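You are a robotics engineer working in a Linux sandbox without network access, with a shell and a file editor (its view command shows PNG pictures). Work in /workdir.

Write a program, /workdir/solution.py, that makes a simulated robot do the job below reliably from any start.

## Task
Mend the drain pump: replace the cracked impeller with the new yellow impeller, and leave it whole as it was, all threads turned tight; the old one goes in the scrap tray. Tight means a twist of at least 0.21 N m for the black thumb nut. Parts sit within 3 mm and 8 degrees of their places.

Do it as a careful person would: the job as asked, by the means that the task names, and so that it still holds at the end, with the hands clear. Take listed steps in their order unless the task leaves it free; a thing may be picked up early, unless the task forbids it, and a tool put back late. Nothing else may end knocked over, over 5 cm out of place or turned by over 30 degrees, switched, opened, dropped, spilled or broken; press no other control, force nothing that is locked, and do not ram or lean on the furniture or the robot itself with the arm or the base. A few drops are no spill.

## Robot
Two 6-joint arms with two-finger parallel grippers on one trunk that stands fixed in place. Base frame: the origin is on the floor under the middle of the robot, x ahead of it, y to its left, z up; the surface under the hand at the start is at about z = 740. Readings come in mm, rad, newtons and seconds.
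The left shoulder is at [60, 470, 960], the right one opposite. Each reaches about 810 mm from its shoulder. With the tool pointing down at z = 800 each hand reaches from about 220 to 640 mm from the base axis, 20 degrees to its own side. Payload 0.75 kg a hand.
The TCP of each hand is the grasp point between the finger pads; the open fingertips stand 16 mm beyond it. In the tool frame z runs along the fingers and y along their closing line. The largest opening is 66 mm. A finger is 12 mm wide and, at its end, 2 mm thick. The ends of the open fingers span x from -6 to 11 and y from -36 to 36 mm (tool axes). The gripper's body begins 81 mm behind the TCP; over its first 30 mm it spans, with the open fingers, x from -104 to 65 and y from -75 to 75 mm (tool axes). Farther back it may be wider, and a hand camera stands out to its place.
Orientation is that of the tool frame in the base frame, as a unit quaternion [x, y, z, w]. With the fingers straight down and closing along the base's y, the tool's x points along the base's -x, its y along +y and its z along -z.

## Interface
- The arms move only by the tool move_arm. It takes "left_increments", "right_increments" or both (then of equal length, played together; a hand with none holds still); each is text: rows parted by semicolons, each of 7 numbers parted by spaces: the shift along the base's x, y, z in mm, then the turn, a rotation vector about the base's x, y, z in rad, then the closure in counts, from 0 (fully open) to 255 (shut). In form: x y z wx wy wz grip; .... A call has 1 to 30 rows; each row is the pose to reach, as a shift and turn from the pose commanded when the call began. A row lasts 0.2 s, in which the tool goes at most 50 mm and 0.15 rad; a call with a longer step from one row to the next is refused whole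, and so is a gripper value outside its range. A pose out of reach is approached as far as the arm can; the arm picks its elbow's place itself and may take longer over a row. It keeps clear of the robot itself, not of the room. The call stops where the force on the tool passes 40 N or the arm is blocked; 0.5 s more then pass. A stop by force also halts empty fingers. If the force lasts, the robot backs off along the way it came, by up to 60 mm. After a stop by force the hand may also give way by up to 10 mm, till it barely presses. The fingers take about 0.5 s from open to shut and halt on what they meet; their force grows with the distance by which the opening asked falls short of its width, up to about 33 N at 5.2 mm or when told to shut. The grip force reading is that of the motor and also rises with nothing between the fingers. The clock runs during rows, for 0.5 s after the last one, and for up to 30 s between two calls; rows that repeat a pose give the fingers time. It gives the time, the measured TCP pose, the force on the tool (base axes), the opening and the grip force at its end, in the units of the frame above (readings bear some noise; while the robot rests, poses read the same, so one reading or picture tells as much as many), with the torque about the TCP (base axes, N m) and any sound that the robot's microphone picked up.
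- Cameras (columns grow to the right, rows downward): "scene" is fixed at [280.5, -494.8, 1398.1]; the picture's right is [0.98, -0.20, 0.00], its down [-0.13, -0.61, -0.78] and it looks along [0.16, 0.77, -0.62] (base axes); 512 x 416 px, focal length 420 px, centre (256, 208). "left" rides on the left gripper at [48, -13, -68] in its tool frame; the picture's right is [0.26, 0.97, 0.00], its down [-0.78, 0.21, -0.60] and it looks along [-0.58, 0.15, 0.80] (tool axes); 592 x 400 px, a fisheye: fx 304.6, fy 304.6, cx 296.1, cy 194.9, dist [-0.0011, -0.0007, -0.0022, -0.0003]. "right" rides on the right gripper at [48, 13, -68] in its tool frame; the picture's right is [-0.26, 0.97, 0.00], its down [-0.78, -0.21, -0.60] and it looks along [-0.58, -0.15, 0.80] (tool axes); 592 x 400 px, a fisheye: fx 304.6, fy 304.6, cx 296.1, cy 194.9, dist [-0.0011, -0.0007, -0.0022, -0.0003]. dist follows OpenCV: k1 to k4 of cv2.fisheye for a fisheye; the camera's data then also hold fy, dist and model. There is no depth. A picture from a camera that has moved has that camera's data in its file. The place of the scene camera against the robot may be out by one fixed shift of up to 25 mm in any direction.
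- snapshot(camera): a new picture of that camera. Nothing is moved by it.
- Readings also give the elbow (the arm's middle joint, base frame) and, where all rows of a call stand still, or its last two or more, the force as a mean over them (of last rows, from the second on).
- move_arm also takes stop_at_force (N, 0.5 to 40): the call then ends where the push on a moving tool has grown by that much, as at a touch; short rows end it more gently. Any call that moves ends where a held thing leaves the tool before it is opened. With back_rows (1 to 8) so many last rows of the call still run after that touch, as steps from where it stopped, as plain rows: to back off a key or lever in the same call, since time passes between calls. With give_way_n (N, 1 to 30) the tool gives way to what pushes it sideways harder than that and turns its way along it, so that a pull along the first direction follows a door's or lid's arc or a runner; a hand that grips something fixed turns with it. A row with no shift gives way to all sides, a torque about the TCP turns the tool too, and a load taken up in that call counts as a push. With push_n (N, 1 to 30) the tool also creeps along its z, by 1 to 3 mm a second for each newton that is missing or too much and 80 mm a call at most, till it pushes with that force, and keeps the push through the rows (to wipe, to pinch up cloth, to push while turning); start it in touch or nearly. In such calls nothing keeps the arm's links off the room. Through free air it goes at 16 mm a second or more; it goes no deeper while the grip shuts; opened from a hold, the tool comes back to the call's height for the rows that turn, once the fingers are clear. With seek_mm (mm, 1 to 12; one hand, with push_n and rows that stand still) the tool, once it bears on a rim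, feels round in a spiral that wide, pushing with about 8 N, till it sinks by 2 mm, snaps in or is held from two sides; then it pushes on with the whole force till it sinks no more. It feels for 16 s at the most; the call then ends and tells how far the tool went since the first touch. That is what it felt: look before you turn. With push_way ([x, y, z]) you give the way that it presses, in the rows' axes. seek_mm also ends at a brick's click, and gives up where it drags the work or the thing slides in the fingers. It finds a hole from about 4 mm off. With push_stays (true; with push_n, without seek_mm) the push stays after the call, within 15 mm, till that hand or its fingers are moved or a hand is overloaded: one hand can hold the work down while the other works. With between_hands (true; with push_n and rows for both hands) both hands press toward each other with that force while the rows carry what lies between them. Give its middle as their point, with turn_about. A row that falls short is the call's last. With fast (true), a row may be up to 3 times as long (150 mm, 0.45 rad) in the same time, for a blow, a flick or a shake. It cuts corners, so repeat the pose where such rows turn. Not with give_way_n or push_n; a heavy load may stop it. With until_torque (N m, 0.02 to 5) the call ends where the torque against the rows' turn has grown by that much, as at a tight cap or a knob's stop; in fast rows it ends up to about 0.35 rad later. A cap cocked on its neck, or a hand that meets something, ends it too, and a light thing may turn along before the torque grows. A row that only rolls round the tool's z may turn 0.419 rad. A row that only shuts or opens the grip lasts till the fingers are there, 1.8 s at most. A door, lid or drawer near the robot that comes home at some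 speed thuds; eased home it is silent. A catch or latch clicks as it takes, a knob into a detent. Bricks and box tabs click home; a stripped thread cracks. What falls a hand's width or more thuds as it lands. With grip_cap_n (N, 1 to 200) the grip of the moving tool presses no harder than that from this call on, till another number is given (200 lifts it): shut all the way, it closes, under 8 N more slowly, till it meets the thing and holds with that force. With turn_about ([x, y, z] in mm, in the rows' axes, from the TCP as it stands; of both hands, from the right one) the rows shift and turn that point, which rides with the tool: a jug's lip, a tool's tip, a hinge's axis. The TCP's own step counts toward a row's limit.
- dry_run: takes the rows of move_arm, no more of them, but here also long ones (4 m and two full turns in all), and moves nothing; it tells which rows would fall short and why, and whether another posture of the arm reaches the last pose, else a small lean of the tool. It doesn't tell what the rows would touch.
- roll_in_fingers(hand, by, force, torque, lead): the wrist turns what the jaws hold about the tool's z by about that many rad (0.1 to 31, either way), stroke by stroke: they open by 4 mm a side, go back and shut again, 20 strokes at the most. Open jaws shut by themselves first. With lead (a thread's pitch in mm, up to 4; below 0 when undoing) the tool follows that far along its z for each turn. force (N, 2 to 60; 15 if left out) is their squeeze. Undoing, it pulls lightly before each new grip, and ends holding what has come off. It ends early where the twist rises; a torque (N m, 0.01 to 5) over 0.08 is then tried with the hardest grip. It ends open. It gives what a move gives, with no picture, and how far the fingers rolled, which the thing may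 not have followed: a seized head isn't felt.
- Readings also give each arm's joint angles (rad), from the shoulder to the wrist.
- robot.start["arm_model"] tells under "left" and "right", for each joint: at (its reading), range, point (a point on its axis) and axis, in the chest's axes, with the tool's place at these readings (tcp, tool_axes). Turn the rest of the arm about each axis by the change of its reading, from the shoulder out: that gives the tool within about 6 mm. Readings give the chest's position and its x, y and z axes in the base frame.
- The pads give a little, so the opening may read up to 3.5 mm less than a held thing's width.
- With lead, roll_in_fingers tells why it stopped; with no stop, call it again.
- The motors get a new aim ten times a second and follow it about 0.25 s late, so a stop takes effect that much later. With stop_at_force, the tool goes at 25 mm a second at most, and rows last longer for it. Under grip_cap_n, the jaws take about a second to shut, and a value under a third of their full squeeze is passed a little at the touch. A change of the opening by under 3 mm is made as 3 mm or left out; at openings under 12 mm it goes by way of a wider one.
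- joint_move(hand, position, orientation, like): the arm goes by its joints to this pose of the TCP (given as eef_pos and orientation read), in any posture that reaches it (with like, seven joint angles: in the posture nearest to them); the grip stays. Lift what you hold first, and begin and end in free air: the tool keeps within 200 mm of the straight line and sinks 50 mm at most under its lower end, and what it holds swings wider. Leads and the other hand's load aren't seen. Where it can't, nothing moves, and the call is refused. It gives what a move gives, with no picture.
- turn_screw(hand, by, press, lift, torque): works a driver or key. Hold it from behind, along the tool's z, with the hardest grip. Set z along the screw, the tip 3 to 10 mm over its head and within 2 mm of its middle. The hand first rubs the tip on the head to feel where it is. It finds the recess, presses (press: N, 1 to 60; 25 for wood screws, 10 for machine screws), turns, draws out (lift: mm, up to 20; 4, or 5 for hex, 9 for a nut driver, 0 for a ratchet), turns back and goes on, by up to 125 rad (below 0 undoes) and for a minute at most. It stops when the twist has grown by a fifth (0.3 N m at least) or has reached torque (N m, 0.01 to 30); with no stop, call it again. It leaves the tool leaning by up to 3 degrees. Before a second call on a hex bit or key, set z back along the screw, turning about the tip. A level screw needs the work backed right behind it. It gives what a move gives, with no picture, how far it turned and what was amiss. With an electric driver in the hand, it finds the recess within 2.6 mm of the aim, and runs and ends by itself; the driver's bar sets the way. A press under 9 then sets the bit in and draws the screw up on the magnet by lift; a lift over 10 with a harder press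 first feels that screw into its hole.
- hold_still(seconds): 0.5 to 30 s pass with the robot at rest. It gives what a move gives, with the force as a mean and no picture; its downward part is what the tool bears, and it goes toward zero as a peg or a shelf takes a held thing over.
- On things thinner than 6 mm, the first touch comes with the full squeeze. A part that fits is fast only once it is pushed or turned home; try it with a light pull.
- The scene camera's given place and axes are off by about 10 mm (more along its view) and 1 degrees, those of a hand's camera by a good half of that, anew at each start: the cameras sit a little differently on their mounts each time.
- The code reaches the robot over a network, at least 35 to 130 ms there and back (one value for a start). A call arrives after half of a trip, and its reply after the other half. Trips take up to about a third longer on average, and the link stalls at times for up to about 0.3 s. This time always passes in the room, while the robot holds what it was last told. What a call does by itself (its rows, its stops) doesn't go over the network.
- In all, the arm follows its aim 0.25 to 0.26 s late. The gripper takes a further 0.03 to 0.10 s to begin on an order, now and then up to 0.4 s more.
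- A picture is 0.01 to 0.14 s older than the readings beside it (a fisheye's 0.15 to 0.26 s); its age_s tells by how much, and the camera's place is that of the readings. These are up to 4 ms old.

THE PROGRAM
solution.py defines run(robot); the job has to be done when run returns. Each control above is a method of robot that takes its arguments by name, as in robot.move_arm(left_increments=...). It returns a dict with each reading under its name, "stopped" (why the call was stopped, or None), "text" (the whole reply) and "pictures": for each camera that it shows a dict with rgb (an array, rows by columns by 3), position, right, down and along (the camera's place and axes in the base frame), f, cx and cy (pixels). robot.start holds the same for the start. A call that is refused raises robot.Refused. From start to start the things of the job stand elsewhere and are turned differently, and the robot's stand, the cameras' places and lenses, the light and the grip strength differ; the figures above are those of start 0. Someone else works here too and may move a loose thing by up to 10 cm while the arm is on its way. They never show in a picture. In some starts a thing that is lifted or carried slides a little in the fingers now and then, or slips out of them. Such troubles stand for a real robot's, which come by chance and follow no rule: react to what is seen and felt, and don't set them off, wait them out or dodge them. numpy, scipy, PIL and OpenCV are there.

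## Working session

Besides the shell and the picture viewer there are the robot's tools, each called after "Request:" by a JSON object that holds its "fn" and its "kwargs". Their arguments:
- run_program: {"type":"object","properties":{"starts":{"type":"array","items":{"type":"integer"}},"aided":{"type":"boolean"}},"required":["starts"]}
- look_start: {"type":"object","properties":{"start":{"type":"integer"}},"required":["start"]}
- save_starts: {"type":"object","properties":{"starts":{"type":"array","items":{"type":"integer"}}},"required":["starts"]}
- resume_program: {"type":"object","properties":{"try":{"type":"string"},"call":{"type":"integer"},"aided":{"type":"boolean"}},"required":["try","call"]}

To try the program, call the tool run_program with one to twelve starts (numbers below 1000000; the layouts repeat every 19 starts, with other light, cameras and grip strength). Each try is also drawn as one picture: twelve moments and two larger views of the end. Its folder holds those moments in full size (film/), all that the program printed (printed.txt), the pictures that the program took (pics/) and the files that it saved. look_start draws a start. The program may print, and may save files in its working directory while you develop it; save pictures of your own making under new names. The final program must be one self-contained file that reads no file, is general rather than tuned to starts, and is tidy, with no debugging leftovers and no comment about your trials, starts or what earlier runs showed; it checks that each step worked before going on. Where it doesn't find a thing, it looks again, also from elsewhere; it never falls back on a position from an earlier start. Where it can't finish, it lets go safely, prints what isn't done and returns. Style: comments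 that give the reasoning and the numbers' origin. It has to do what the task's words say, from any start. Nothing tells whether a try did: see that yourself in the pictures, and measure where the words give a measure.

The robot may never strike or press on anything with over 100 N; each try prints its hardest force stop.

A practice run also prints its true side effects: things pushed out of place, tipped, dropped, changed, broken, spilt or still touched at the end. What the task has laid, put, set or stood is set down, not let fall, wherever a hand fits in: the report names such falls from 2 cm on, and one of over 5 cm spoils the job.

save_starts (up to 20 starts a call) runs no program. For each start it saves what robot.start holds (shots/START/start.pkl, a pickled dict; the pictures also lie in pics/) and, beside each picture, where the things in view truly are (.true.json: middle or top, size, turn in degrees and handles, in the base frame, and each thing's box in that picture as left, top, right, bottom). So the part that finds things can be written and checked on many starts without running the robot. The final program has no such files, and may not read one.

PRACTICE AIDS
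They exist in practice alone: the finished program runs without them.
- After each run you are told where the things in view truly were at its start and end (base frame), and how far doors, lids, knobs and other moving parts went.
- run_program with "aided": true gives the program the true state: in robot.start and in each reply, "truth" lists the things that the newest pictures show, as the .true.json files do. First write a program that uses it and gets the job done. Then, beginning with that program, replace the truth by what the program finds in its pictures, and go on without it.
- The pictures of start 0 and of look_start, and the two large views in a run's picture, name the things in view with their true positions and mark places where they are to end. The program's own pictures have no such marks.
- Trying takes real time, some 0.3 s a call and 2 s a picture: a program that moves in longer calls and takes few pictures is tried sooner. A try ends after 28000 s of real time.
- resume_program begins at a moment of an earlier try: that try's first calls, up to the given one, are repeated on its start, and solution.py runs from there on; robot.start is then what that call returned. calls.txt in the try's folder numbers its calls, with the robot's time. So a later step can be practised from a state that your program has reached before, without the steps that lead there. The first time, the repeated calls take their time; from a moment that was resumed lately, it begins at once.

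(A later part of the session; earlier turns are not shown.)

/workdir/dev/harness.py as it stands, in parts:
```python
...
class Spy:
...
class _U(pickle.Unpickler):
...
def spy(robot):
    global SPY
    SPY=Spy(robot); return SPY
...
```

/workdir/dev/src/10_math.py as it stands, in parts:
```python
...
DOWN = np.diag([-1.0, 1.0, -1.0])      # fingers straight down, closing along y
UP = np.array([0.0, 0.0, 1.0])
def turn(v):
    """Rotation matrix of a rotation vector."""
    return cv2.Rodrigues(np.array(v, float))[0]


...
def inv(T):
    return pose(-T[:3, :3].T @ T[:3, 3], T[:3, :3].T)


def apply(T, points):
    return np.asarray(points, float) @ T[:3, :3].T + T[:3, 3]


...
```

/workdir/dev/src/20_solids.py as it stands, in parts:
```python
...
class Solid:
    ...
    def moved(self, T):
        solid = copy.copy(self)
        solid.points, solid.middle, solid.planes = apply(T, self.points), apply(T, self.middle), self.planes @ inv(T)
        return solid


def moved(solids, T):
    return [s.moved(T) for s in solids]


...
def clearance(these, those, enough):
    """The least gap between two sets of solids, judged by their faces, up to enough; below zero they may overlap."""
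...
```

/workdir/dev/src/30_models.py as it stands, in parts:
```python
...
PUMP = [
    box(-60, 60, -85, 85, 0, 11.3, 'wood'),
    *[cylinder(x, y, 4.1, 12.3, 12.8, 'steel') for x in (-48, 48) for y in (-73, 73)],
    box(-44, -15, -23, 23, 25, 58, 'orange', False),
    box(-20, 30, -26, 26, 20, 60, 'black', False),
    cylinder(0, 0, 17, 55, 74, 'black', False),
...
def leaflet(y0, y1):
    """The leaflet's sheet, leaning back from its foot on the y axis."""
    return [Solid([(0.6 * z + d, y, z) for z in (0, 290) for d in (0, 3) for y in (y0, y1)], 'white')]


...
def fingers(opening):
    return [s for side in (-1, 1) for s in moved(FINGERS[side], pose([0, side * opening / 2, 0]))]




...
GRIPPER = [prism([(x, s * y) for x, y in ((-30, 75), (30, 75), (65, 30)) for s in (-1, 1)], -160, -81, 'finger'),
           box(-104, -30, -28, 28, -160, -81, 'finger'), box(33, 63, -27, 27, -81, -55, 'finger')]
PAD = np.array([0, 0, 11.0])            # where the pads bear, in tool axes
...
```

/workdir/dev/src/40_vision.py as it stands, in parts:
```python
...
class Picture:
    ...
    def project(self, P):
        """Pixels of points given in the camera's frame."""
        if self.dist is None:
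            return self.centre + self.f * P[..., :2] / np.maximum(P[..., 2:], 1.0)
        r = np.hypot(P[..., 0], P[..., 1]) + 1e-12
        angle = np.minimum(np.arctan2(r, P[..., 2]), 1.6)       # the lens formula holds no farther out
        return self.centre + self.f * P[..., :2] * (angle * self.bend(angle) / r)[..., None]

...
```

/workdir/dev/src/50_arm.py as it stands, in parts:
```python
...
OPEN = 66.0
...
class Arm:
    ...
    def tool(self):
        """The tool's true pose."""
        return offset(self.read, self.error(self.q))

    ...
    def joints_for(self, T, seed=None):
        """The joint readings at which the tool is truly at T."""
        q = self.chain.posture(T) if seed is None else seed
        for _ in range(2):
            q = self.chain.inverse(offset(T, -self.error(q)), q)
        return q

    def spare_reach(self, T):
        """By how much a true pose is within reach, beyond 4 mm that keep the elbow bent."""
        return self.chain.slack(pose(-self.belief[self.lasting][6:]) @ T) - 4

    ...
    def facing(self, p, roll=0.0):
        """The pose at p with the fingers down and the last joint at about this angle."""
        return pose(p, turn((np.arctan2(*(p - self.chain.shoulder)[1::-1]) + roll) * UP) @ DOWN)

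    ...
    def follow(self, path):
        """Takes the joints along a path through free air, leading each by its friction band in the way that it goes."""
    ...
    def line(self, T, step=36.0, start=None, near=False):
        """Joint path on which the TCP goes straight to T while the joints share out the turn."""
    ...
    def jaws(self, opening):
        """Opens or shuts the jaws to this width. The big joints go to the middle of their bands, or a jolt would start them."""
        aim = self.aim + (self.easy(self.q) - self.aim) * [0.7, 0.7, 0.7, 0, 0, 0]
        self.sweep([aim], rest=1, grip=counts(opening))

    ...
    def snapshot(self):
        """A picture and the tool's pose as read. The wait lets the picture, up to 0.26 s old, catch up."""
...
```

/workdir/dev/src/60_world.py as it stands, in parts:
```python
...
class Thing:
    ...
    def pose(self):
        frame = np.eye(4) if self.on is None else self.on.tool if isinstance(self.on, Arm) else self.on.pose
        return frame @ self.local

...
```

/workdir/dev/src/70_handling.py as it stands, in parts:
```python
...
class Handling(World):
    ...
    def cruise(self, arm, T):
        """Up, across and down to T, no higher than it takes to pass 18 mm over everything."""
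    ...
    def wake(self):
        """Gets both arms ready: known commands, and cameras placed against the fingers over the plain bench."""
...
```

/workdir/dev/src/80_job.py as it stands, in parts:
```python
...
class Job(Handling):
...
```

```bash
cd /workdir/dev; cat src/80_job.py src/90_run.py; cat harness.py h2.py e12.py e14.py mk.sh why.sh ctx.sh off.py
```

```text
# ----------------------------------------------------------------------------- the job

STROKE = 2.85                           # the last joint turns from minus this to plus this; its range is 3.05
LEAD = 2 * STROKE / (2 * np.pi)         # mm that a nut travels in a stroke: the thread's pitch is 1 mm
THREAD = 6.0                            # mm of thread over a nut's seat; above that the stud is plain
TWIST = 0.33                            # N m: half as much again as asked, and below the 0.5 at which the pads slip
PUSH, PULL = 32.0, 36.0                 # N as read: 25 for a push fit and the joints' friction, short of the stop at 40


class Job(Handling):
    def __init__(self, robot):
        super().__init__(robot)
        self.seats = {part: part.local for part in (self.housing, self.old, *self.nuts)}
        self.seats[self.new] = self.seats[self.old]
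        self.tight, self.scrapped = set(), False

    def height(self, part):
        """How far a part is over its seat."""
        return (inv(self.pump.pose @ self.seats[part]) @ part.pose)[2, 3]

    def study(self):
        """Finds the things, then views the pump from three sides, which tells how the left hand truly leans."""
        self.survey([self.pump, self.new, self.tray])
        arm = self.left
        for shift, roll in (((-70, -30, 210), 0.7), ((-30, 60, 190), -0.5), ((-50, 0, 180), 0.2)):
            self.travel(arm, arm.facing(self.pump.pose[:3, 3] + shift, roll))
            picture = arm.snapshot()
            if not self.measure(arm, picture, self.pump, least=40):
                self.pump.lose()
                raise Trouble('the pump is not where it was seen')
            self.trace_leaflet(arm, picture)

    def grip_seated(self, part, roll=None):
        """Grips a part on the pump: a nut with the last joint at roll, another part square to the pump."""
        arm = self.left

        def grasp():
            p = apply(part.pose, part.hold.height * UP)
            return (pose(p, self.pump.pose[:3, :3] @ DOWN) if roll is None else arm.facing(p, roll)) @ pose(-PAD)

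        self.travel(arm, raised(grasp(), 35))
        arm.jaws(part.hold.opening)
        self.look(arm)
        self.grip(arm, part, grasp)

    def turn_nut(self, nut, angle):
        """Rolls the last joint, with the nut in its grip, to this angle, and keeps count of the nut's height."""
        arm = self.left
        before, lift = arm.q[5], (angle - arm.q[5]) / (2 * np.pi)
        arm.roll(angle, lift)
        height = np.clip(self.height(nut) + (arm.q[5] - before) / (2 * np.pi), 0, THREAD)
        self.seat(nut, raised(self.seats[nut], height))
        if abs(arm.width - nut.hold.width) > 3:
            raise Trouble('the fingers slipped on the ' + nut.name)

    def regrip_nut(self, nut, angle):
        arm = self.left
        arm.jaws(nut.hold.opening - 3)
        arm.roll(angle)
        grasp = pose(apply(nut.pose, nut.hold.height * UP), arm.facing(nut.pose[:3, 3], angle)[:3, :3]) @ pose(-PAD)
        miss = apply(grasp, PAD) - apply(arm.tool, PAD)
        if np.linalg.norm(miss[:2]) > 2 or abs(miss[2]) > 2:
            arm.settle(grasp, PAD, within=1.0)
        self.shut(arm, nut)

    def unscrew(self, nut):
        arm = self.left
        if nut.seated:
            self.grip_seated(nut, -STROKE)
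            for _ in range(14):
                self.turn_nut(nut, STROKE)
                # Once the thread should have run out, a light pull tells whether it has.
                if self.height(nut) > THREAD - 0.01:
                    before = inv(arm.tool) @ nut.pose
                    if arm.slide(4, 12, PAD):
                        break
                    arm.relax()
                self.regrip_nut(nut, -STROKE)
            else:
                raise Trouble('the %s does not come off' % nut.name)
            nut.put(None, arm.tool @ before, standing(1, 0.1))
            self.attach(arm, nut)
            self.draw_off(nut, STUD_TOP - NUT_Z)
        if nut.on is arm:
            self.put_down(arm, [arm])

    def draw_off(self, part, top):
        """Draws the held part straight up till it is clear of its studs or its shaft, whose top is this far over the seat."""
        if not self.left.slide(top + 5 - self.height(part), PULL, PAD, chunk=8):
            raise Trouble('the %s sticks' % part.name)
        self.left.go(raised(self.left.tool, 15), PAD)

    def take_off(self, part, top):
        self.grip_seated(part)
        self.attach(self.left, part)
        self.draw_off(part, top)

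    def open_pump(self):
        if self.housing.seated:
            self.take_off(self.housing, STUD_TOP - FLANGE_Z)
        if self.left.held:
            self.put_down(self.left, [self.left])

    def scrap(self):
        """Takes the cracked impeller to the tray; if that lies beyond one arm's reach, the other takes it over on the bench."""
        old, tray = self.old, self.tray
        if old.seated:
            self.take_off(old, SHAFT_TOP - IMPELLER_Z)
        for _ in range(4):
            xy = tray.xy if tray.known else tray.last_place
            if old.on not in self.arms:
                self.pick(old, prefer=self.nearest_arm(xy))
            arm = old.on
            if arm is self.nearest_arm(xy) or np.linalg.norm(xy - arm.chain.shoulder[:2]) < 635:
                self.locate(arm, tray)
                if np.linalg.norm(tray.xy - xy) < 30:
                    break
            else:
                self.put_down(arm, self.arms)
        else:
            raise Trouble('no hand gets the cracked impeller to the tray')
        self.travel(arm, self.carried_to(arm, tray.xy, BENCH_Z + 55))
        self.belief.loosen(tray.name, standing(3, 0.03))
        if not self.measure(arm, self.look(arm), tray, least=30, calm=5):
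            raise Trouble('the tray is no longer under the hand')
        arm.go(self.carried_to(arm, tray.xy, BENCH_Z + 35), PAD)
        self.lower(arm, BENCH_Z + TRAY_FLOOR)
        old.put(tray, inv(tray.pose) @ old.pose, standing(3, 0.1))

    def squarely_held(self, part):
        """Whether the part sits in the left hand as a push straight down needs it."""
        if part.on is not self.left:
            return False
        local = part.local @ pose(R=DOWN)
        pads = apply(inv(part.local), PAD)
        square = not part.period or abs(wrap(yaw_of(local), part.period)) < 0.25
        return square and tilt_of(local) < 0.09 and abs(pads[2] - part.hold.height) < 3.5 and abs(local[0, 3]) < 4

    def fetch(self, part):
        for _ in range(5):
            if self.squarely_held(part):
                return
            if part.on in self.arms:
                self.put_down(part.on, [self.left, part.on])
            self.pick(part, keyed=part.period > 0)
        raise Trouble('the %s does not sit squarely in the hand' % part.name)

    def put_on(self, part, top, bottom, force, roll=None):
        """Sets a part over its shaft or studs and pushes it down from top to bottom, both as heights over its seat."""
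        arm = self.left
        self.fetch(part)
        if part.period:
            # Of the turns in which it looks the same, the one nearest to the hand's usual turn.
            spin = -part.period * np.round(yaw_of(part.local @ pose(R=DOWN)) / -part.period)
        else:
            seat = self.pump.pose @ self.seats[part]
            spin = yaw_of(inv(seat) @ arm.facing(seat[:3, 3], roll) @ part.local)

        def over(height):
            return self.pump.pose @ self.seats[part] @ upright(height * UP, spin) @ inv(part.local)

        self.travel(arm, over(top + 28))
        self.look(arm)
        arm.go(over(top + 7), part.local[:3, 3], step=7)
        self.look(arm)
        for _ in range(6):
            if not self.squarely_held(part):
                raise Trouble('the %s has slid in the fingers' % part.name)
            base = part.local[:3, 3]
            if self.height(part) > top - 3:
                arm.settle(over(top + 4), base, within=0.6, height=1.5)
            if arm.slide(min(-2, top - 4 - self.height(part)), force, base, chunk=3):
                arm.slide(bottom - 6 - self.height(part), force, base, chunk=7)
            self.look(arm)
            height = self.height(part)
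            arm.relax()
            if height < bottom + 2.5:
                break
            if height > top - 3:                                # it stands on the tip
                arm.go(raised(arm.tool, 5), base)
        else:
            raise Trouble('the %s stops %.0f mm short of its seat' % (part.name, height - bottom))
        arm.held = None
        self.seat(part, raised(self.seats[part], bottom))

    def let_go(self, part):
        self.left.jaws(part.hold.opening)
        self.left.go(raised(self.left.tool, 35), PAD, step=12)

    def fit_impeller(self):
        if not self.new.seated:
            self.put_on(self.new, SHAFT_TOP - IMPELLER_Z, 0, PUSH)
            self.let_go(self.new)

    def close_pump(self):
        if not self.housing.seated:
            self.put_on(self.housing, STUD_TOP - FLANGE_Z, 0, 16)
            self.let_go(self.housing)

    def screw_on(self, nut):
        arm = self.left
        if nut.seated:
            self.grip_seated(nut, STROKE)
        else:
            self.put_on(nut, STUD_TOP - NUT_Z, THREAD, 12, STROKE)
        while self.height(nut) > LEAD + 0.3:
            self.turn_nut(nut, -STROKE)
            self.regrip_nut(nut, STROKE)
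        # The rest goes in small steps. The twist grows by about 1 N m a rad once the nut is on its seat.
        readings = []
        for _ in range(8):
            while arm.aim[5] > 0.2 - STROKE:
                friction = max(0.1, np.median([r for r in readings if r < 0.22] or [0.14]))
                twist = readings[-1] - friction if readings else 0.1
                if twist > TWIST:
                    self.tight.add(nut)
                    arm.roll(arm.q[5])
                    self.let_go(nut)
                    return
                self.turn_nut(nut, arm.aim[5] - (0.18 if twist < 0.06 else 0.05))
                readings.append(arm.torque[2])
            self.regrip_nut(nut, STROKE)
            readings.append(0.22)
        raise Trouble('the %s does not get tight' % nut.name)

    def recover(self):
        """After trouble: draws the hand up, and opens it unless it carries something."""
        arm = self.active
        if arm is None:
            return
        arm.relax()
        if arm.held:
            arm.slide(20, PULL, PAD)
        else:
            arm.jaws(max(arm.width, 42))
            arm.go(raised(arm.tool, max(0, min(40, OVERVIEW_Z + 30 - arm.tool[2, 3]))), PAD)

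    def withdraw(self):
        """Sets down whatever is still held and takes the hands clear."""
        for arm in self.arms:
            if arm.held:
                self.put_down(arm, [arm])
        if self.active:
            self.park(self.active)

    def attempt(self, step, *parts):
        """Runs a step, up to six times; each step goes on from whatever state the things are in."""
        for count in range(6):
            try:
                if count:
                    self.recover()
                step(*parts)
                return True
            except (Trouble, self.robot.Refused) as why:
                print('Trouble:', why)
        return False

    def steps(self):
        first, second = self.nuts
        return [('get ready', self.wake), ('find the things', self.study),
                ('take off the first nut', self.unscrew, first), ('take off the second nut', self.unscrew, second),
                ('lift off the housing', self.open_pump), ('scrap the cracked impeller', self.scrap),
                ('fit the yellow impeller', self.fit_impeller), ('put the housing back', self.close_pump),
                ('screw on the first nut', self.screw_on, first), ('screw on the second nut', self.screw_on, second)]


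def run(robot):
    job = Job(robot)
    steps = job.steps()
    while steps and job.attempt(*steps[0][1:]):
        steps.pop(0)
    if not job.attempt(job.withdraw):
        steps.append(('take the hands clear',))
    print('Not done: ' + '; '.join(step[0] for step in steps) if steps else 'The pump is mended.')
# development only: logs calls, saves overlays and checkpoints
import pickle, os, sys, time
np.set_printoptions(precision=2, suppress=True, linewidth=200)
_LOG=open('log.txt','w')
def log(*a): print(*a,file=_LOG,flush=True)
class Spy:
    def __init__(s,robot,n=0): s._r=robot; s.start=robot.start; s.Refused=robot.Refused; s.n=n; s.truth=robot.start.get('truth'); s.clock=0
    def __getattr__(s,name):
        f=getattr(s._r,name)
        def call(**kw):
            s.n+=1; r=f(**kw)
            s.clock=r.get('clock',s.clock)
            if r.get('truth'): s.truth=r['truth']
            if name=='snapshot':
                s.last=r['pictures'][kw['camera']]; return r
            if name=='hold_still': return r
            extra=[l for l in r['text'].split('\n') if not l.startswith(('left_','right_','chest','clock','left joints allow','right joints allow','truth'))]
            side=kw.get('hand') or ('right' if 'right_increments' in kw else 'left')
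            o={k:v for k,v in kw.items() if 'increments' not in k}
            if name!='dry_run': log(f"  #{s.n} {s.clock:.1f} {name} {side[0]} {o or ''} p{r[side+'_eef_pos']} w{r[side+'_gripper_width']} g{r[side+'_grasp_force']} F{r[side+'_force']} T{r[side+'_torque']}",r['stopped'] or '',extra or '')
            return r
        return call
_Pinit=Picture.__init__
def _pi(self,data): _Pinit(self,data); self.data=data; self.n=SPY.n if 'SPY' in globals() else 0
Picture.__init__=_pi
_Finit=Fit.__init__
_cnt=[0]
def overlay(view,x,sc=2):
    pic=view.picture; im=cv2.resize(((pic.data['rgb']/255)**0.75*255).astype(np.uint8),None,fx=sc,fy=sc,interpolation=cv2.INTER_CUBIC)
    P,uv,n,w=view.edges(x,2); q=pic.project(apply(view.place(x),P)); r=((q-uv)*n).sum(1)
    for a,b,c in zip(q,w,r): cv2.circle(im,tuple(np.round(((a+.5)*sc-.5)*8).astype(int)),8,(255,0,0) if b==0 else (0,255,0) if abs(c)<1 else (255,0,255),-1,cv2.LINE_AA,3)
    return im[:,:,::-1]
def _fi(self,views,start,mean,root,reaches,*a,**k):
    _Finit(self,views,start,mean,root,reaches,*a,**k); _cnt[0]+=1
    os.makedirs('fit',exist_ok=True); name='fit/%04d_%03d'%(views[-1].picture.n,_cnt[0])
    if os.environ.get('NOFIT')!='1':
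        cv2.imwrite(name+'.jpg',overlay(views[-1],self.x),[1,88])
    self.name=name; self.T=views[-1].place(self.x)
    log(f'    {name} share {self.share:.2f} n {self.count} surprise {self.surprise:.1f}')
Fit.__init__=_fi
_meas=World.measure
def _m(self,arm,picture,thing,*a,**k):
    before=inv(arm.tool)@thing.pose
    fit=_meas(self,arm,picture,thing,*a,**k)
    after=inv(arm.tool)@thing.pose
    if fit is not None and not hasattr(fit,'logged'):
        fit.logged=1; g=gap(after,before)
        log('    meas',thing.name,'change',g[:3],np.degrees(g[3:]),'at',thing.pose[:3,3],np.degrees(rotvec(thing.pose)),*(['in hand',after[:3,3],np.degrees(rotvec(after[:3,:3]@DOWN))] if thing.on is arm else []))
        os.makedirs('obs',exist_ok=True)
        pickle.dump(dict(pic=picture.data,thing=thing.name,eye=arm.eye,width=arm.width,q=arm.q,tool=arm.tool,held=arm.held and arm.held.name,
            poses={t.name:inv(arm.tool@arm.eye)@t.pose for t in self.placed()},seated=[t.name for t in self.things if t.seated]),open('obs/'+fit.name[4:]+'.pkl','wb'))
    elif fit is None: log('    meas',thing.name,'FAILED')
    return fit
World.measure=_m
class _P(pickle.Pickler):
    def persistent_id(s,o):
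        if isinstance(o,Spy): return 'robot'
        if isinstance(o,type) and globals().get(o.__name__) is o and o.__module__==Spy.__module__: return 'cls:'+o.__name__
class _U(pickle.Unpickler):
    def persistent_load(s,p): return SPY if p=='robot' else globals()[p[4:]]
    def find_class(s,m,n):
        return globals()[n] if n in globals() and isinstance(globals()[n],type) else super().find_class(m,n)
def checkpoint(w,tag):
    log(f'== checkpoint {tag} call {SPY.n} t {SPY.clock}')
    try:
        with open(f'ck_{tag}.pkl','wb') as f: _P(f).dump((SPY.n,w))
    except Exception as e: log('checkpoint failed',e)
def restore(path):
    n,w=_U(open(path,'rb')).load(); SPY.n=n; return w
def spy(robot):
    global SPY
    SPY=Spy(robot); return SPY
def say(arm,tag,T=None):
    g=gap(arm.tool,T if T is not None else pose(R=DOWN)); log(tag,'tool' if T is None else 'miss',g[:3],np.degrees(g[3:]),'bias',arm.bias*1000)
def tr(name=''): return [(t['name'][:9],t['centre'],t['yaw'],t['tilt']) for t in (SPY.truth or []) if name in t['name'] and 'tilt' in t and 'leaf' not in t['name']]
def _wrap(cls,name,after=None):
    f=getattr(cls,name)
    def g(self,*a,**k):
        d=' '.join(x.name if isinstance(x,Thing) else x.side if isinstance(x,Arm) else '%.1f'%x if isinstance(x,(int,float)) else '' for x in a)
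        n0=SPY.n
        try: r=f(self,*a,**k)
        except Trouble as e:
            if not hasattr(e,'seen'): e.seen=1; log(f'! #{SPY.n} {SPY.clock:.0f}s in {name} {d}: {e}')
            raise
        log(f'> #{SPY.n} ({SPY.n-n0}) {name} {d} ->',r if isinstance(r,(bool,np.bool_)) else '',after(self,*a,**k) if after else '')
        return r
    setattr(cls,name,g)
def _miss(a,T,point=(0,0,0),*x,**k): T=a.eased(T,point); return (apply(T,point)-apply(a.tool,point)).round(1)
_wrap(Arm,'settle',_miss); _wrap(Arm,'slide',lambda a,*x,**k:(a.force,a.tool[:3,3].round(1)))
_wrap(Arm,'calibrate',lambda a:gap(a.eye,a.mount)[:3].round(1))
def _th(w,arm,pic,t): return (t.pose[:3,3].round(1),round(np.degrees(yaw_of(t.pose))),tr(t.name.split()[-1])) if t.known else tr(t.name.split()[-1])
_wrap(World,'find',_th)
def _lk(w,arm):
    t=arm.held
    if t: return (t.name,'local',t.local[:3,3].round(1),np.degrees(rotvec(t.local[:3,:3]@DOWN)).round(0),'rel',(inv(w.pump.pose@w.seats[t])@t.pose)[:3,3].round(1),tr(t.name.split()[-1])) 
    return ''
_wrap(World,'look',_lk)
for n in ('pick','put_down','lower','grip','travel'): _wrap(Handling,n)
for n in ('put_on','draw_off','regrip_nut'): _wrap(Job,n)
_tn=Job.turn_nut
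def _t(self,nut,angle): _tn(self,nut,angle); log('  turn %.2f tz %.2f w %.1f h %.2f'%(angle,self.left.torque[2],self.left.width,self.height(nut)))
Job.turn_nut=_t
def go_on(job,first=0,last=99):
    for k,(name,step,*parts) in enumerate(job.steps()):
        if not first<=k<=last: continue
        checkpoint(job,str(k)); log('=== step',k,name)
        if not job.attempt(step,*parts): print('NOT DONE',name); return False
    return True
_pl=Arm.play
def _p(self,aims,grip=None):
    try: _pl(self,aims,grip)
    finally: log('      lead',gap(self.chain.forward(aims[-1])[0],self.read)[:3].round(1),'dq',((aims[-1]-self.q)*1000).round(0))
Arm.play=_p
def _keep(name):
    f=getattr(World,name)
    def g(self,arm,picture,thing):
        if not getattr(picture,'kept',None)==thing.name:
            picture.kept=thing.name; os.makedirs('finds',exist_ok=True)
            saved=[a.reply for a in self.arms]
            for a in self.arms: a.reply=None
            with open('finds/%04d_%s.pkl'%(SPY.n,thing.name.replace(' ','_')),'wb') as fh: _P(fh).dump((self,arm,picture.data,thing,SPY.truth))
            for a,r in zip(self.arms,saved): a.reply=r
        return f(self,arm,picture,thing)
    setattr(World,name,g)
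_keep('find'); _keep('refind'); _wrap(World,'refind',_th)
_last={}
def _watch(r):
    tcps=[np.array(r[s+'_eef_pos']) for s in ('left','right')] if 'left_eef_pos' in r else None
    if tcps is None: return
    for t in r.get('truth') or []:
        if 'tilt' not in t or 'nut' in t['name']: continue
        c=np.array(t['centre']); near=min(np.linalg.norm(c-p) for p in tcps)<70
        o=_last.get(t['name'])
        if o and not o[3] and not near and (np.linalg.norm(c-o[0])>4 or abs(wrap(t['yaw']-o[1],360))>5): log('~ #%d moved'%SPY.n,t['name'],o[0],o[1],'->',c,t['yaw'],t['tilt'],'since',o[4])
        _last[t['name']]=(c,t['yaw'],t['tilt'],near,SPY.n)
_tk=Arm.take
def _take(self,reply):
    if 'SPY' in globals(): _watch(reply)
    return _tk(self,reply)
Arm.take=_take
def run(robot):
    robot=spy(robot); job=Job(robot)
    ok=go_on(job); job.attempt(job.withdraw); print('done' if ok else 'FAILED',SPY.n)
# drop test: every part is let go somewhere on its way, then pictured from several sides
def run(robot):
    robot=spy(robot); job=Job(robot); arm=job.left
    rng=np.random.default_rng(int(abs(robot.start['left_eef_pos'][0]*10+robot.start['left_force'][0]*1000)))
    go_on(job,0,1)
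    def drop(thing):
        xy=job.free_spot(arm,[arm]); A=arm.tool; B=job.carried_to(arm,xy,BENCH_Z+45); u=rng.uniform(0,1.3)
        if thing is job.new: A,B=raised(job.pump.pose@job.seats[thing]@inv(thing.local),35),A
        if u<1: T=pose(A[:3,3]+u*(B[:3,3]-A[:3,3])*[1,1,0],A[:3,:3])
        else: T=raised(B,rng.uniform(0,40))
        job.travel(arm,T); p=thing.pose[:3,3]; at=(inv(job.pump.pose)@thing.pose)[:3,3].round()
        arm.held=None; thing.lose(); arm.jaws(arm.width+6); arm.go(raised(arm.tool,20)); arm.jaws(OPEN)
        for shift,roll,z in (((-20,0),0,960),((-70,50),-0.8,960),((-70,-50),0.8,960),((-30,-60),2.2,960)):
            job.travel(arm,arm.facing(np.r_[p[:2]+shift,z],roll)); pic=job.look(arm)
            os.makedirs('drops',exist_ok=True); saved=[a.reply for a in job.arms]
            for a in job.arms: a.reply=None
            with open('drops/%04d_%s.pkl'%(SPY.n,thing.name.replace(' ','_')),'wb') as fh: _P(fh).dump((job,arm,pic.data,thing,SPY.truth))
            for a,r in zip(job.arms,saved): a.reply=r
        log('DROP',thing.name,'from',at,[(t['name'][:5],(np.array(t['centre'])-job.pump.pose[:3,3]).round(),t['yaw'],t['tilt']) for t in SPY.truth if thing.name.split()[-1] in t['name'] and (thing is job.new)==('yellow' in t['name'])])
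    pd=job.put_down
    try:
        job.put_down=lambda a,u: None
        del job.put_down
        Handling.put_down=lambda self,a,u: None
        for nut in job.nuts: job.unscrew(nut); drop(nut)
        job.open_pump(); drop(job.housing)
        job.take_off(job.old,SHAFT_TOP-IMPELLER_Z); drop(job.old)
        job.pick(job.new)
        if job.new.on is arm: drop(job.new)
    except Trouble as e: print(e)
#!/bin/bash
# usage: mk.sh exp.py  -> dev solution;  mk.sh -> final solution
cd /workdir/dev
if [ -n "$1" ]; then cat src/[0-8]*.py harness.py h2.py $1 > ../solution.py; else cat src/*.py > ../solution.py; fi
python3 -m py_compile ../solution.py
#!/bin/bash
# why.sh run_dir [before] [after] : step lines round each trouble
grep -E '^(>|!|===|~)' /workdir/runs/$1/log.txt | grep -vE 'travel|regrip|look (left|right) ->  $' | grep -B${2:-5} -A${3:-3} '^!' | sed -e "s/array(//g; s/\]), /] /g; s/  */ /g; s/\.0,/,/g; s/\.0\]/]/g" | cut -c1-${4:-220}
#!/bin/bash
# ctx.sh run pattern before after [n-th]: raw log round a line
grep -vE 'lead|fit/' /workdir/runs/$1/log.txt | grep -B$3 -A$4 -m${5:-1} -E "$2" | sed -e "s/array(//g; s/\]), /] /g; s/  */ /g; s/\.0,/,/g; s/\.0\]/]/g; s/move_arm //; s/\['stops so far.*//; s/{'hand.*}//" | cut -c1-${6:-210}
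# offline helpers: rebuild a World from a survey.pkl
import pickle,glob,sys,os,time
os.makedirs('/tmp/off',exist_ok=True); os.chdir('/tmp/off')
for f in sorted(glob.glob('/workdir/dev/src/[0-8]*.py'))+['/workdir/dev/harness.py']: exec(open(f).read(),globals())
class FR:
    def __init__(s,start): s.start=start
def load(path):
    start,views=pickle.load(open(path,'rb')); w=World(FR(start)); return w,views
def setview(w,v):
    a=getattr(w,v['side']); a.take(v['reply']); a.eye=v['eye']; a.belief.forget(a.local,LOCAL_ERROR)
    return a,Picture(v['pic'])
def truth(views):
    T={}
    for v in views:
        for t in v['truth'] or []: T[t['name']]=t
    return T
```

```bash
cd /workdir/dev; ./mk.sh e12.py; ls /workdir/runs | tail -15; du -sh /workdir/runs; df -h /workdir | tail -1
```

```text
027_start16
028_start13
029_start13
030_start20
030_start21
030_start22
030_start23
030_start24
030_start27
030_start30
030_start32
030_start33
030_start35
030_start37
030_start6
3.6G	/workdir/runs
/dev/vda        252G  5.5G   76G   7% /
```

Request:
{"fn": "run_program", "kwargs": {"starts": [13,18,25,26,28,29,31,34], "aided": true}}

```text
start 13: the program ran to its end; ended at 725 s after 492 calls; force stops 0; side effects: none; picture: runs/031_start13/film.png
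truly, at the start (base frame, mm): yellow impeller middle [391.0, 279.0, 754.0], turned -39.0 degrees; pump housing middle [556.0, 250.0, 846.0], turned -90.0 degrees; black thumb nut middle [528.0, 304.0, 856.0], turned -90.0 degrees; black thumb nut middle [528.0, 196.0, 856.0], turned -90.0 degrees; drain scrap top [416.0, 13.0, 744.0], turned -159.0 degrees; front panel middle [490.0, -820.0, 773.0], turned 0.0 degrees
truly, at the end (base frame, mm): pump housing middle [556.0, 250.0, 846.0], turned -90.0 degrees; black thumb nut middle [528.0, 196.0, 856.0], turned -170.0 degrees; cracked impeller middle [416.0, 14.0, 758.0], turned -143.0 degrees; drain scrap top [416.0, 13.0, 744.0], turned -159.0 degrees
done 492

start 18: the program ran to its end; ended at 780 s after 549 calls; force stops 0; side effects: none; picture: runs/031_start18/film.png
truly, at the start (base frame, mm): yellow impeller middle [396.0, 127.0, 754.0], turned 163.0 degrees; pump housing middle [556.0, 150.0, 846.0], turned -90.0 degrees; black thumb nut middle [528.0, 204.0, 856.0], turned -90.0 degrees; black thumb nut middle [528.0, 96.0, 856.0], turned -90.0 degrees; drain scrap top [526.0, -148.0, 744.0], turned -130.0 degrees; scrap tray middle [526.0, -148.0, 755.0], turned -130.0 degrees
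truly, at the end (base frame, mm): pump housing middle [556.0, 150.0, 846.0], turned -90.0 degrees; black thumb nut middle [528.0, 204.0, 856.0], turned -170.0 degrees; black thumb nut middle [528.0, 96.0, 856.0], turned 110.0 degrees; cracked impeller middle [526.0, -148.0, 758.0], turned -138.0 degrees; drain scrap top [526.0, -148.0, 744.0], turned -130.0 degrees; scrap tray middle [526.0, -148.0, 755.0], turned -130.0 degrees
done 549

start 25: the program ran to its end; ended at 773 s after 533 calls; force stops 0; side effects: none; picture: runs/031_start25/film.png
truly, at the start (base frame, mm): yellow impeller middle [405.0, 190.0, 754.0], turned -60.0 degrees; pump housing middle [556.0, 200.0, 846.0], turned -90.0 degrees; black thumb nut middle [528.0, 254.0, 856.0], turned -90.0 degrees; black thumb nut middle [528.0, 146.0, 856.0], turned -90.0 degrees; drain scrap top [594.0, -168.0, 744.0], turned -88.0 degrees; scrap tray middle [594.0, -168.0, 755.0], turned -88.0 degrees
truly, at the end (base frame, mm): pump housing middle [557.0, 200.0, 846.0], turned -90.0 degrees; black thumb nut middle [528.0, 254.0, 856.0], turned -168.0 degrees; black thumb nut middle [528.0, 146.0, 856.0], turned 177.0 degrees; cracked impeller middle [595.0, -167.0, 758.0], turned -148.0 degrees; drain scrap top [595.0, -168.0, 744.0], turned -88.0 degrees; scrap tray middle [595.0, -168.0, 755.0], turned -88.0 degrees
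done 533

start 26: the program ran to its end; ended at 756 s after 542 calls; force stops 0; side effects: none; picture: runs/031_start26/film.png
truly, at the start (base frame, mm): yellow impeller middle [557.0, -29.0, 754.0], turned 6.0 degrees; pump housing middle [506.0, 200.0, 846.0], turned -90.0 degrees; black thumb nut middle [478.0, 254.0, 856.0], turned -90.0 degrees; black thumb nut middle [478.0, 146.0, 856.0], turned -90.0 degrees; drain scrap top [433.0, -166.0, 744.0], turned -87.0 degrees; scrap tray middle [433.0, -166.0, 755.0], turned -87.0 degrees
truly, at the end (base frame, mm): pump housing middle [506.0, 200.0, 846.0], turned -90.0 degrees; black thumb nut middle [478.0, 254.0, 856.0], turned -166.0 degrees; black thumb nut middle [478.0, 146.0, 856.0], turned -177.0 degrees; cracked impeller middle [432.0, -163.0, 758.0], turned -138.0 degrees; drain scrap top [433.0, -166.0, 744.0], turned -87.0 degrees; scrap tray middle [433.0, -166.0, 755.0], turned -87.0 degrees
done 542

start 28: the program ran to its end; ended at 815 s after 559 calls; force stops 0; side effects: none; picture: runs/031_start28/film.png
truly, at the start (base frame, mm): yellow impeller middle [521.0, -39.0, 754.0], turned -153.0 degrees; pump housing middle [506.0, 150.0, 846.0], turned -90.0 degrees; black thumb nut middle [478.0, 204.0, 856.0], turned -90.0 degrees; black thumb nut middle [478.0, 96.0, 856.0], turned -90.0 degrees; drain scrap top [464.0, -204.0, 744.0], turned -64.0 degrees; scrap tray middle [464.0, -204.0, 755.0], turned -64.0 degrees
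truly, at the end (base frame, mm): pump housing middle [507.0, 150.0, 846.0], turned -90.0 degrees; black thumb nut middle [478.0, 204.0, 856.0], turned -167.0 degrees; black thumb nut middle [478.0, 96.0, 856.0], turned -180.0 degrees; cracked impeller middle [466.0, -202.0, 758.0], turned -129.0 degrees; drain scrap top [465.0, -204.0, 744.0], turned -64.0 degrees; scrap tray middle [465.0, -204.0, 755.0], turned -64.0 degrees
done 559

start 29: the program ran to its end; ended at 416 s after 267 calls; force stops 0; side effects: none; picture: runs/031_start29/film.png
truly, at the start (base frame, mm): yellow impeller middle [656.0, 159.0, 754.0], turned -164.0 degrees; pump housing middle [556.0, 200.0, 846.0], turned -90.0 degrees; black thumb nut middle [528.0, 254.0, 856.0], turned -90.0 degrees; black thumb nut middle [528.0, 146.0, 856.0], turned -90.0 degrees; drain scrap top [540.0, -131.0, 744.0], turned -105.0 degrees; scrap tray middle [540.0, -131.0, 755.0], turned -105.0 degrees
truly, at the end (base frame, mm): yellow impeller middle [656.0, 159.0, 754.0], turned -164.0 degrees; cracked impeller middle [541.0, -128.0, 758.0], turned -144.0 degrees; drain scrap top [540.0, -131.0, 744.0], turned -105.0 degrees; scrap tray middle [540.0, -131.0, 755.0], turned -105.0 degrees
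Trouble: no hand gets at the yellow impeller
Trouble: no hand gets at the yellow impeller
Trouble: no hand gets at the yellow impeller
Trouble: no hand gets at the yellow impeller
Trouble: no hand gets at the yellow impeller
Trouble: no hand gets at the yellow impeller
NOT DONE fit the yellow impeller
FAILED 267

start 31: the program ran to its end; ended at 796 s after 563 calls; force stops 0; side effects: none; picture: runs/031_start31/film.png
truly, at the start (base frame, mm): yellow impeller middle [595.0, 147.0, 754.0], turned -94.0 degrees; pump housing middle [506.0, 150.0, 846.0], turned -90.0 degrees; black thumb nut middle [478.0, 204.0, 856.0], turned -90.0 degrees; black thumb nut middle [478.0, 96.0, 856.0], turned -90.0 degrees; drain scrap top [405.0, -119.0, 744.0], turned 36.0 degrees; scrap tray middle [405.0, -119.0, 755.0], turned 36.0 degrees
truly, at the end (base frame, mm): pump housing middle [506.0, 150.0, 846.0], turned -90.0 degrees; black thumb nut middle [478.0, 204.0, 856.0], turned 180.0 degrees; black thumb nut middle [478.0, 96.0, 856.0], turned 160.0 degrees; cracked impeller middle [406.0, -120.0, 758.0], turned -133.0 degrees; drain scrap top [405.0, -119.0, 744.0], turned 36.0 degrees; scrap tray middle [405.0, -119.0, 755.0], turned 36.0 degrees
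done 563

start 34: the program ran to its end; ended at 861 s after 578 calls; force stops 0; side effects: none; picture: runs/031_start34/film.png
truly, at the start (base frame, mm): yellow impeller middle [513.0, 7.0, 754.0], turned 0.0 degrees; pump housing middle [506.0, 150.0, 846.0], turned -90.0 degrees; black thumb nut middle [478.0, 204.0, 856.0], turned -90.0 degrees; black thumb nut middle [478.0, 96.0, 856.0], turned -90.0 degrees; drain scrap top [510.0, -177.0, 744.0], turned -93.0 degrees; scrap tray middle [510.0, -177.0, 755.0], turned -93.0 degrees
truly, at the end (base frame, mm): pump housing middle [507.0, 150.0, 846.0], turned -90.0 degrees; black thumb nut middle [478.0, 204.0, 856.0], turned -154.0 degrees; black thumb nut middle [478.0, 96.0, 856.0], turned -161.0 degrees; cracked impeller middle [511.0, -177.0, 758.0], turned -138.0 degrees; scrap tray middle [510.0, -177.0, 755.0], turned -93.0 degrees
done 578
```

```bash
cd /workdir/dev; ./mk.sh; ./why.sh 031_start29 6 1 | head -30; ls /workdir/runs/031_start29/finds; for s in 13 18 25 26 28 31 34; do grep -cE '^(!|~)' /workdir/runs/031_start$s/log.txt; done
```

```text
> #215 (0) refind right scrap tray -> True ([ 540.6, -129.9, 740. ] 75, [('scrap tra', [540, -131, 755], -105, 0)])
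> #218 (2) look right -> ('cracked impeller', 'local', [-0.7, -0.1, 31.4] [ 0., -1., 89.] 'rel', [ -5.2, -333.3, -33.7] [('yellow im', [656, 159, 754], -164, 0), ('cracked i', [536, -132, 802], -144, 2)])
> #223 (3) slide -18.1 7.0 -> False ([-11.91, -8.07, 7.92] [ 540.2, -128.9, 776.8]))
> #226 (7) lower right 744.0 -> 
=== step 6 fit the yellow impeller
> #231 (0) refind left yellow impeller -> True ([657.4, 161.8, 740. ] 16, [('yellow im', [656, 159, 754], -164, 0), ('cracked i', [541, -128, 758], -144, 0)])
! #231 372s in pick yellow impeller: no hand gets at the yellow impeller
> #238 (0) refind left yellow impeller -> True ([657.1, 161.7, 740.1] 16, [('yellow im', [656, 159, 754], -164, 0), ('cracked i', [541, -128, 758], -144, 0)])
! #238 380s in pick yellow impeller: no hand gets at the yellow impeller
> #245 (0) refind left yellow impeller -> True ([656.7, 161.8, 740.1] 16, [('yellow im', [656, 159, 754], -164, 0), ('cracked i', [541, -128, 758], -144, 0)])
! #245 387s in pick yellow impeller: no hand gets at the yellow impeller
> #252 (0) refind left yellow impeller -> True ([656.9, 161.9, 740.2] 15, [('yellow im', [656, 159, 754], -164, 0), ('cracked i', [541, -128, 758], -144, 0)])
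! #252 395s in pick yellow impeller: no hand gets at the yellow impeller
> #259 (0) refind left yellow impeller -> True ([656.6, 161.8, 740.3] 15, [('yellow im', [656, 159, 754], -164, 0), ('cracked i', [541, -128, 758], -144, 0)])
! #259 404s in pick yellow impeller: no hand gets at the yellow impeller
> #266 (0) refind left yellow impeller -> True ([656.7, 161.7, 740.3] 16, [('yellow im', [656, 159, 754], -164, 0), ('cracked i', [541, -128, 758], -144, 0)])
! #266 411s in pick yellow impeller: no hand gets at the yellow impeller
0028_pump.pkl
0028_scrap_tray.pkl
0028_yellow_impeller.pkl
0200_cracked_impeller.pkl
0204_cracked_impeller.pkl
0215_scrap_tray.pkl
0231_yellow_impeller.pkl
0238_yellow_impeller.pkl
0245_yellow_impeller.pkl
0252_yellow_impeller.pkl
0259_yellow_impeller.pkl
0266_yellow_impeller.pkl
0
0
0
0
1
0
0
```

View /workdir/runs/031_start29/film.png

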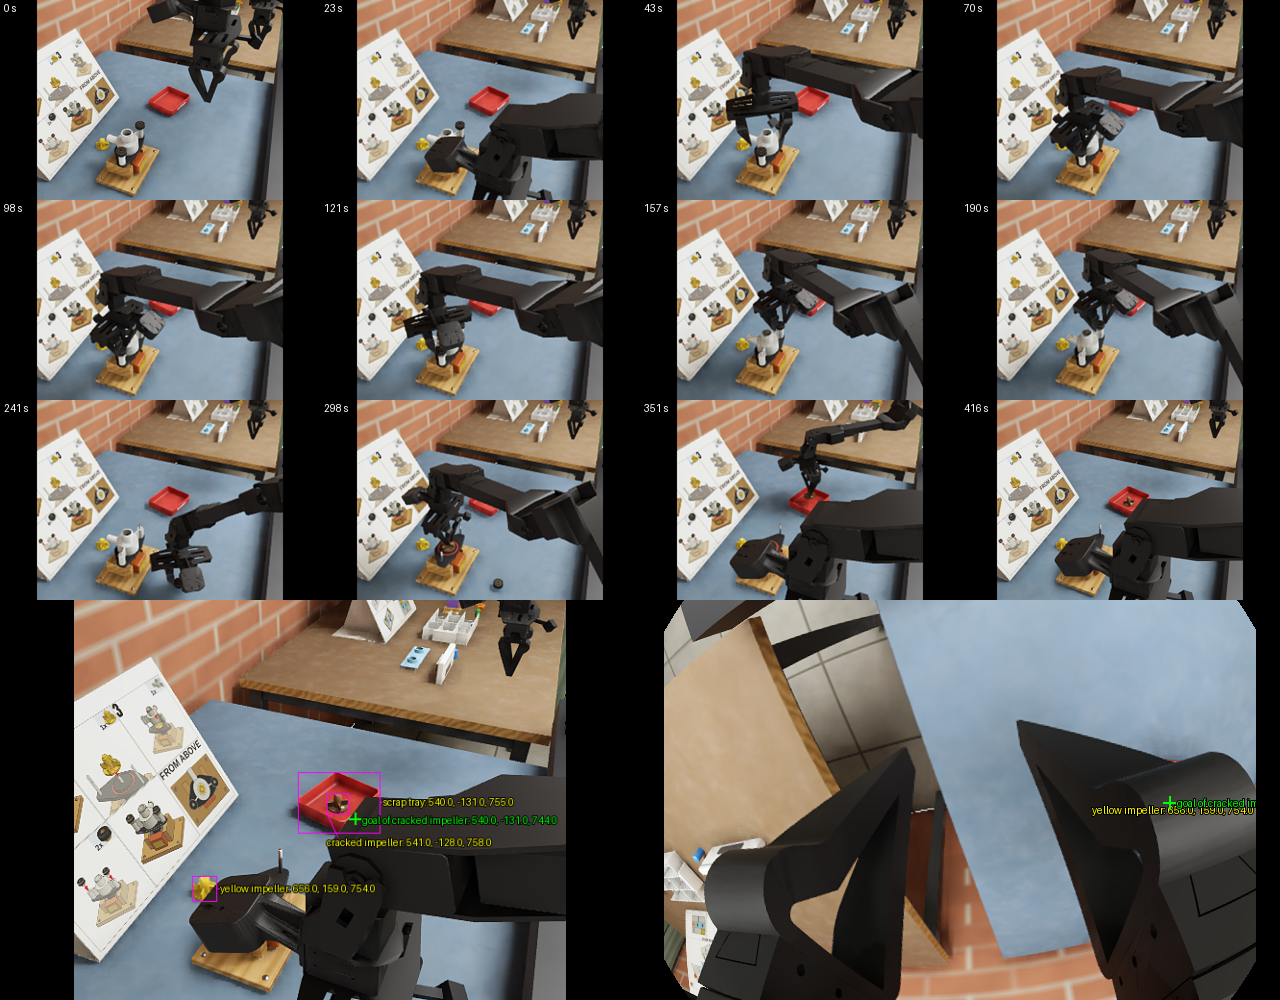

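```bash
cd /workdir/dev; cat > off.py <<'EOF'
# offline helpers
import pickle,glob,sys,os,time
os.makedirs('/tmp/off',exist_ok=True); os.chdir('/tmp/off')
for f in sorted(glob.glob('/workdir/dev/src/[0-8]*.py'))+['/workdir/dev/harness.py']: exec(open(f).read(),globals())
class FR:
    start={}; Refused=RuntimeError
SPY=Spy(FR())
def load(path): return _U(open(path,'rb')).load()
EOF
cat > t9.py <<'EOF'
exec(open('/workdir/dev/off.py').read())
job,arm,pic,thing,truth=load('/workdir/runs/031_start29/finds/0238_yellow_impeller.pkl')
print(thing.pose[:3,3],job.pump.pose[:3,3],job.belief['left lasting'])
L=job.leaflet[0].points; print(L[L[:,2]<750])
p=apply(thing.pose,thing.hold.height*UP)
hand=GRIPPER+fingers(34); names=['rail','box','cam']+['f']*6
pump=moved(PUMP,job.pump.pose)
for roll in np.arange(-3,3.1,0.5):
    for lean in np.r_[0,np.ravel(np.column_stack([-np.arange(.02,.9,.02),np.arange(.02,.9,.02)]))]:
        G=arm.facing(p,roll)@pose(R=turn([0,lean,0]))@pose(-PAD)
        if arm.spare_reach(G)>2:
            h=moved(hand,G)
            print(roll,round(lean,2),'pump',[round(clearance([s],pump,30)) for s in h[:3]],round(clearance(h[3:],pump,30)),'leaf',round(clearance(h,job.leaflet,30)),'low',round(min(s.points[:,2].min() for s in h[:3])),arm.joints_for(G))
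            break
    else: print(roll,'none')
EOF
python3 t9.py
```

```text
[657.42 161.78 740.02] [540.68 202.17 739.98] [ 0.   -0.   -0.   -0.   -0.01 -0.03 -2.18  1.98 -0.82]
[[ 733.54 -123.75  740.  ]
 [ 712.81  394.05  740.  ]
 [ 736.53 -123.63  740.  ]
 [ 715.81  394.17  740.  ]]
-3.0 0.44 pump [24, -27, 30] 24 leaf 30 low 799 [ 0.5   1.14  0.71 -0.09  0.87 -2.91]
-2.5 0.6 pump [1, -31, 30] 11 leaf 30 low 778 [ 0.6   1.15  0.73 -0.53  0.88 -2.08]
-2.0 none
-1.5 none
-1.0 none
-0.5 -0.52 pump [-10, 30, 5] 0 leaf 30 low 786 [ 0.39  1.14  0.72  0.37  0.88 -0.74]
0.0 -0.42 pump [-1, 30, -9] 17 leaf 30 low 795 [0.48 1.15 0.67 0.   0.91 0.03]
0.5 -0.52 pump [-11, 30, -9] 19 leaf 30 low 786 [ 0.56  1.15  0.72 -0.36  0.88  0.79]
1.0 none
1.5 none
2.0 none
2.5 0.6 pump [-2, 2, 30] 4 leaf 30 low 778 [0.35 1.15 0.73 0.54 0.88 2.14]
3.0 0.44 pump [12, -19, 30] 16 leaf 30 low 799 [0.46 1.14 0.71 0.09 0.87 2.96]
```

```bash
cd /workdir/dev; cat > e15.py <<'EOF'
def run(robot):
    robot=spy(robot); job=Job(robot); job.wake(); L,R=job.left,job.right
    print(L.chain.range)
    T=pose([340,-60,930],turn([0.55,0,0])@turn(np.pi/2*UP)@DOWN)
    R.follow(R.line(T)); R.jaws(OPEN)
    out=[]
    for k,roll in enumerate((0,0.8,1.57,2.4,-0.8,-1.57)):
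        job.cruise(L,pose([360,110,900],turn(roll*UP)@DOWN)); L.jaws(34)
        pic=R.snapshot(); out.append((pic.data,R.tool@R.eye,L.tool,L.width))
    pickle.dump(out,open('hand.pkl','wb'))
EOF
./mk.sh e15.py
```

```text
(no output)
```

Request:
{"fn": "run_program", "kwargs": {"starts": [2]}}

```text
start 2: the program ran to its end; ended at 71 s after 51 calls; force stops 0; side effects: none; picture: runs/032_start2/film.png
truly, at the start (base frame, mm): yellow impeller middle [619.0, 124.0, 754.0], turned -129.0 degrees; pump housing middle [506.0, 200.0, 846.0], turned -90.0 degrees; black thumb nut middle [478.0, 254.0, 856.0], turned -90.0 degrees; black thumb nut middle [478.0, 146.0, 856.0], turned -90.0 degrees; drain scrap top [460.0, -163.0, 744.0], turned -117.0 degrees; scrap tray middle [460.0, -163.0, 755.0], turned -117.0 degrees
truly, at the end (base frame, mm): yellow impeller middle [619.0, 124.0, 754.0], turned -129.0 degrees; pump housing middle [506.0, 200.0, 846.0], turned -90.0 degrees; black thumb nut middle [478.0, 254.0, 856.0], turned -90.0 degrees; black thumb nut middle [478.0, 146.0, 856.0], turned -90.0 degrees; scrap tray middle [460.0, -163.0, 755.0], turned -117.0 degrees
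[[-3.05  3.05]
 [-1.82  1.22]
 [ 0.03  3.11]
 [-3.05  3.05]
 [-1.83  2.2 ]
 [-3.05  3.05]]
```

```bash
cd /workdir/dev; ./mk.sh; cat > t10.py <<'EOF'
exec(open('/workdir/dev/off.py').read())
ims=[]
for data,cam,tool,w in pickle.load(open('/workdir/runs/032_start2/hand.pkl','rb')):
    pic=Picture(data); im=((data['rgb']/255)**0.5*255).astype(np.uint8)[:, :, ::-1].copy()
    for s,c in zip(GRIPPER+fingers(w),[(0,255,0),(0,255,255),(0,0,255)]+[(255,0,255)]*6):
        s=s.moved(inv(cam)@tool); front=s.planes[:,3]>0
        for e in s.edges:
            if front[e[2]]!=front[e[3]]:
                uv=pic.project(np.linspace(s.points[e[0]],s.points[e[1]],6))
                cv2.polylines(im,[np.round(uv*8).astype(np.int32)],False,c,1,cv2.LINE_AA,3)
    ims.append(im[:330,60:540])
cv2.imwrite('/tmp/m.png',np.vstack([np.hstack(ims[:3]),np.hstack(ims[3:])]))
EOF
python3 t10.py
```

```text
(no output)
```

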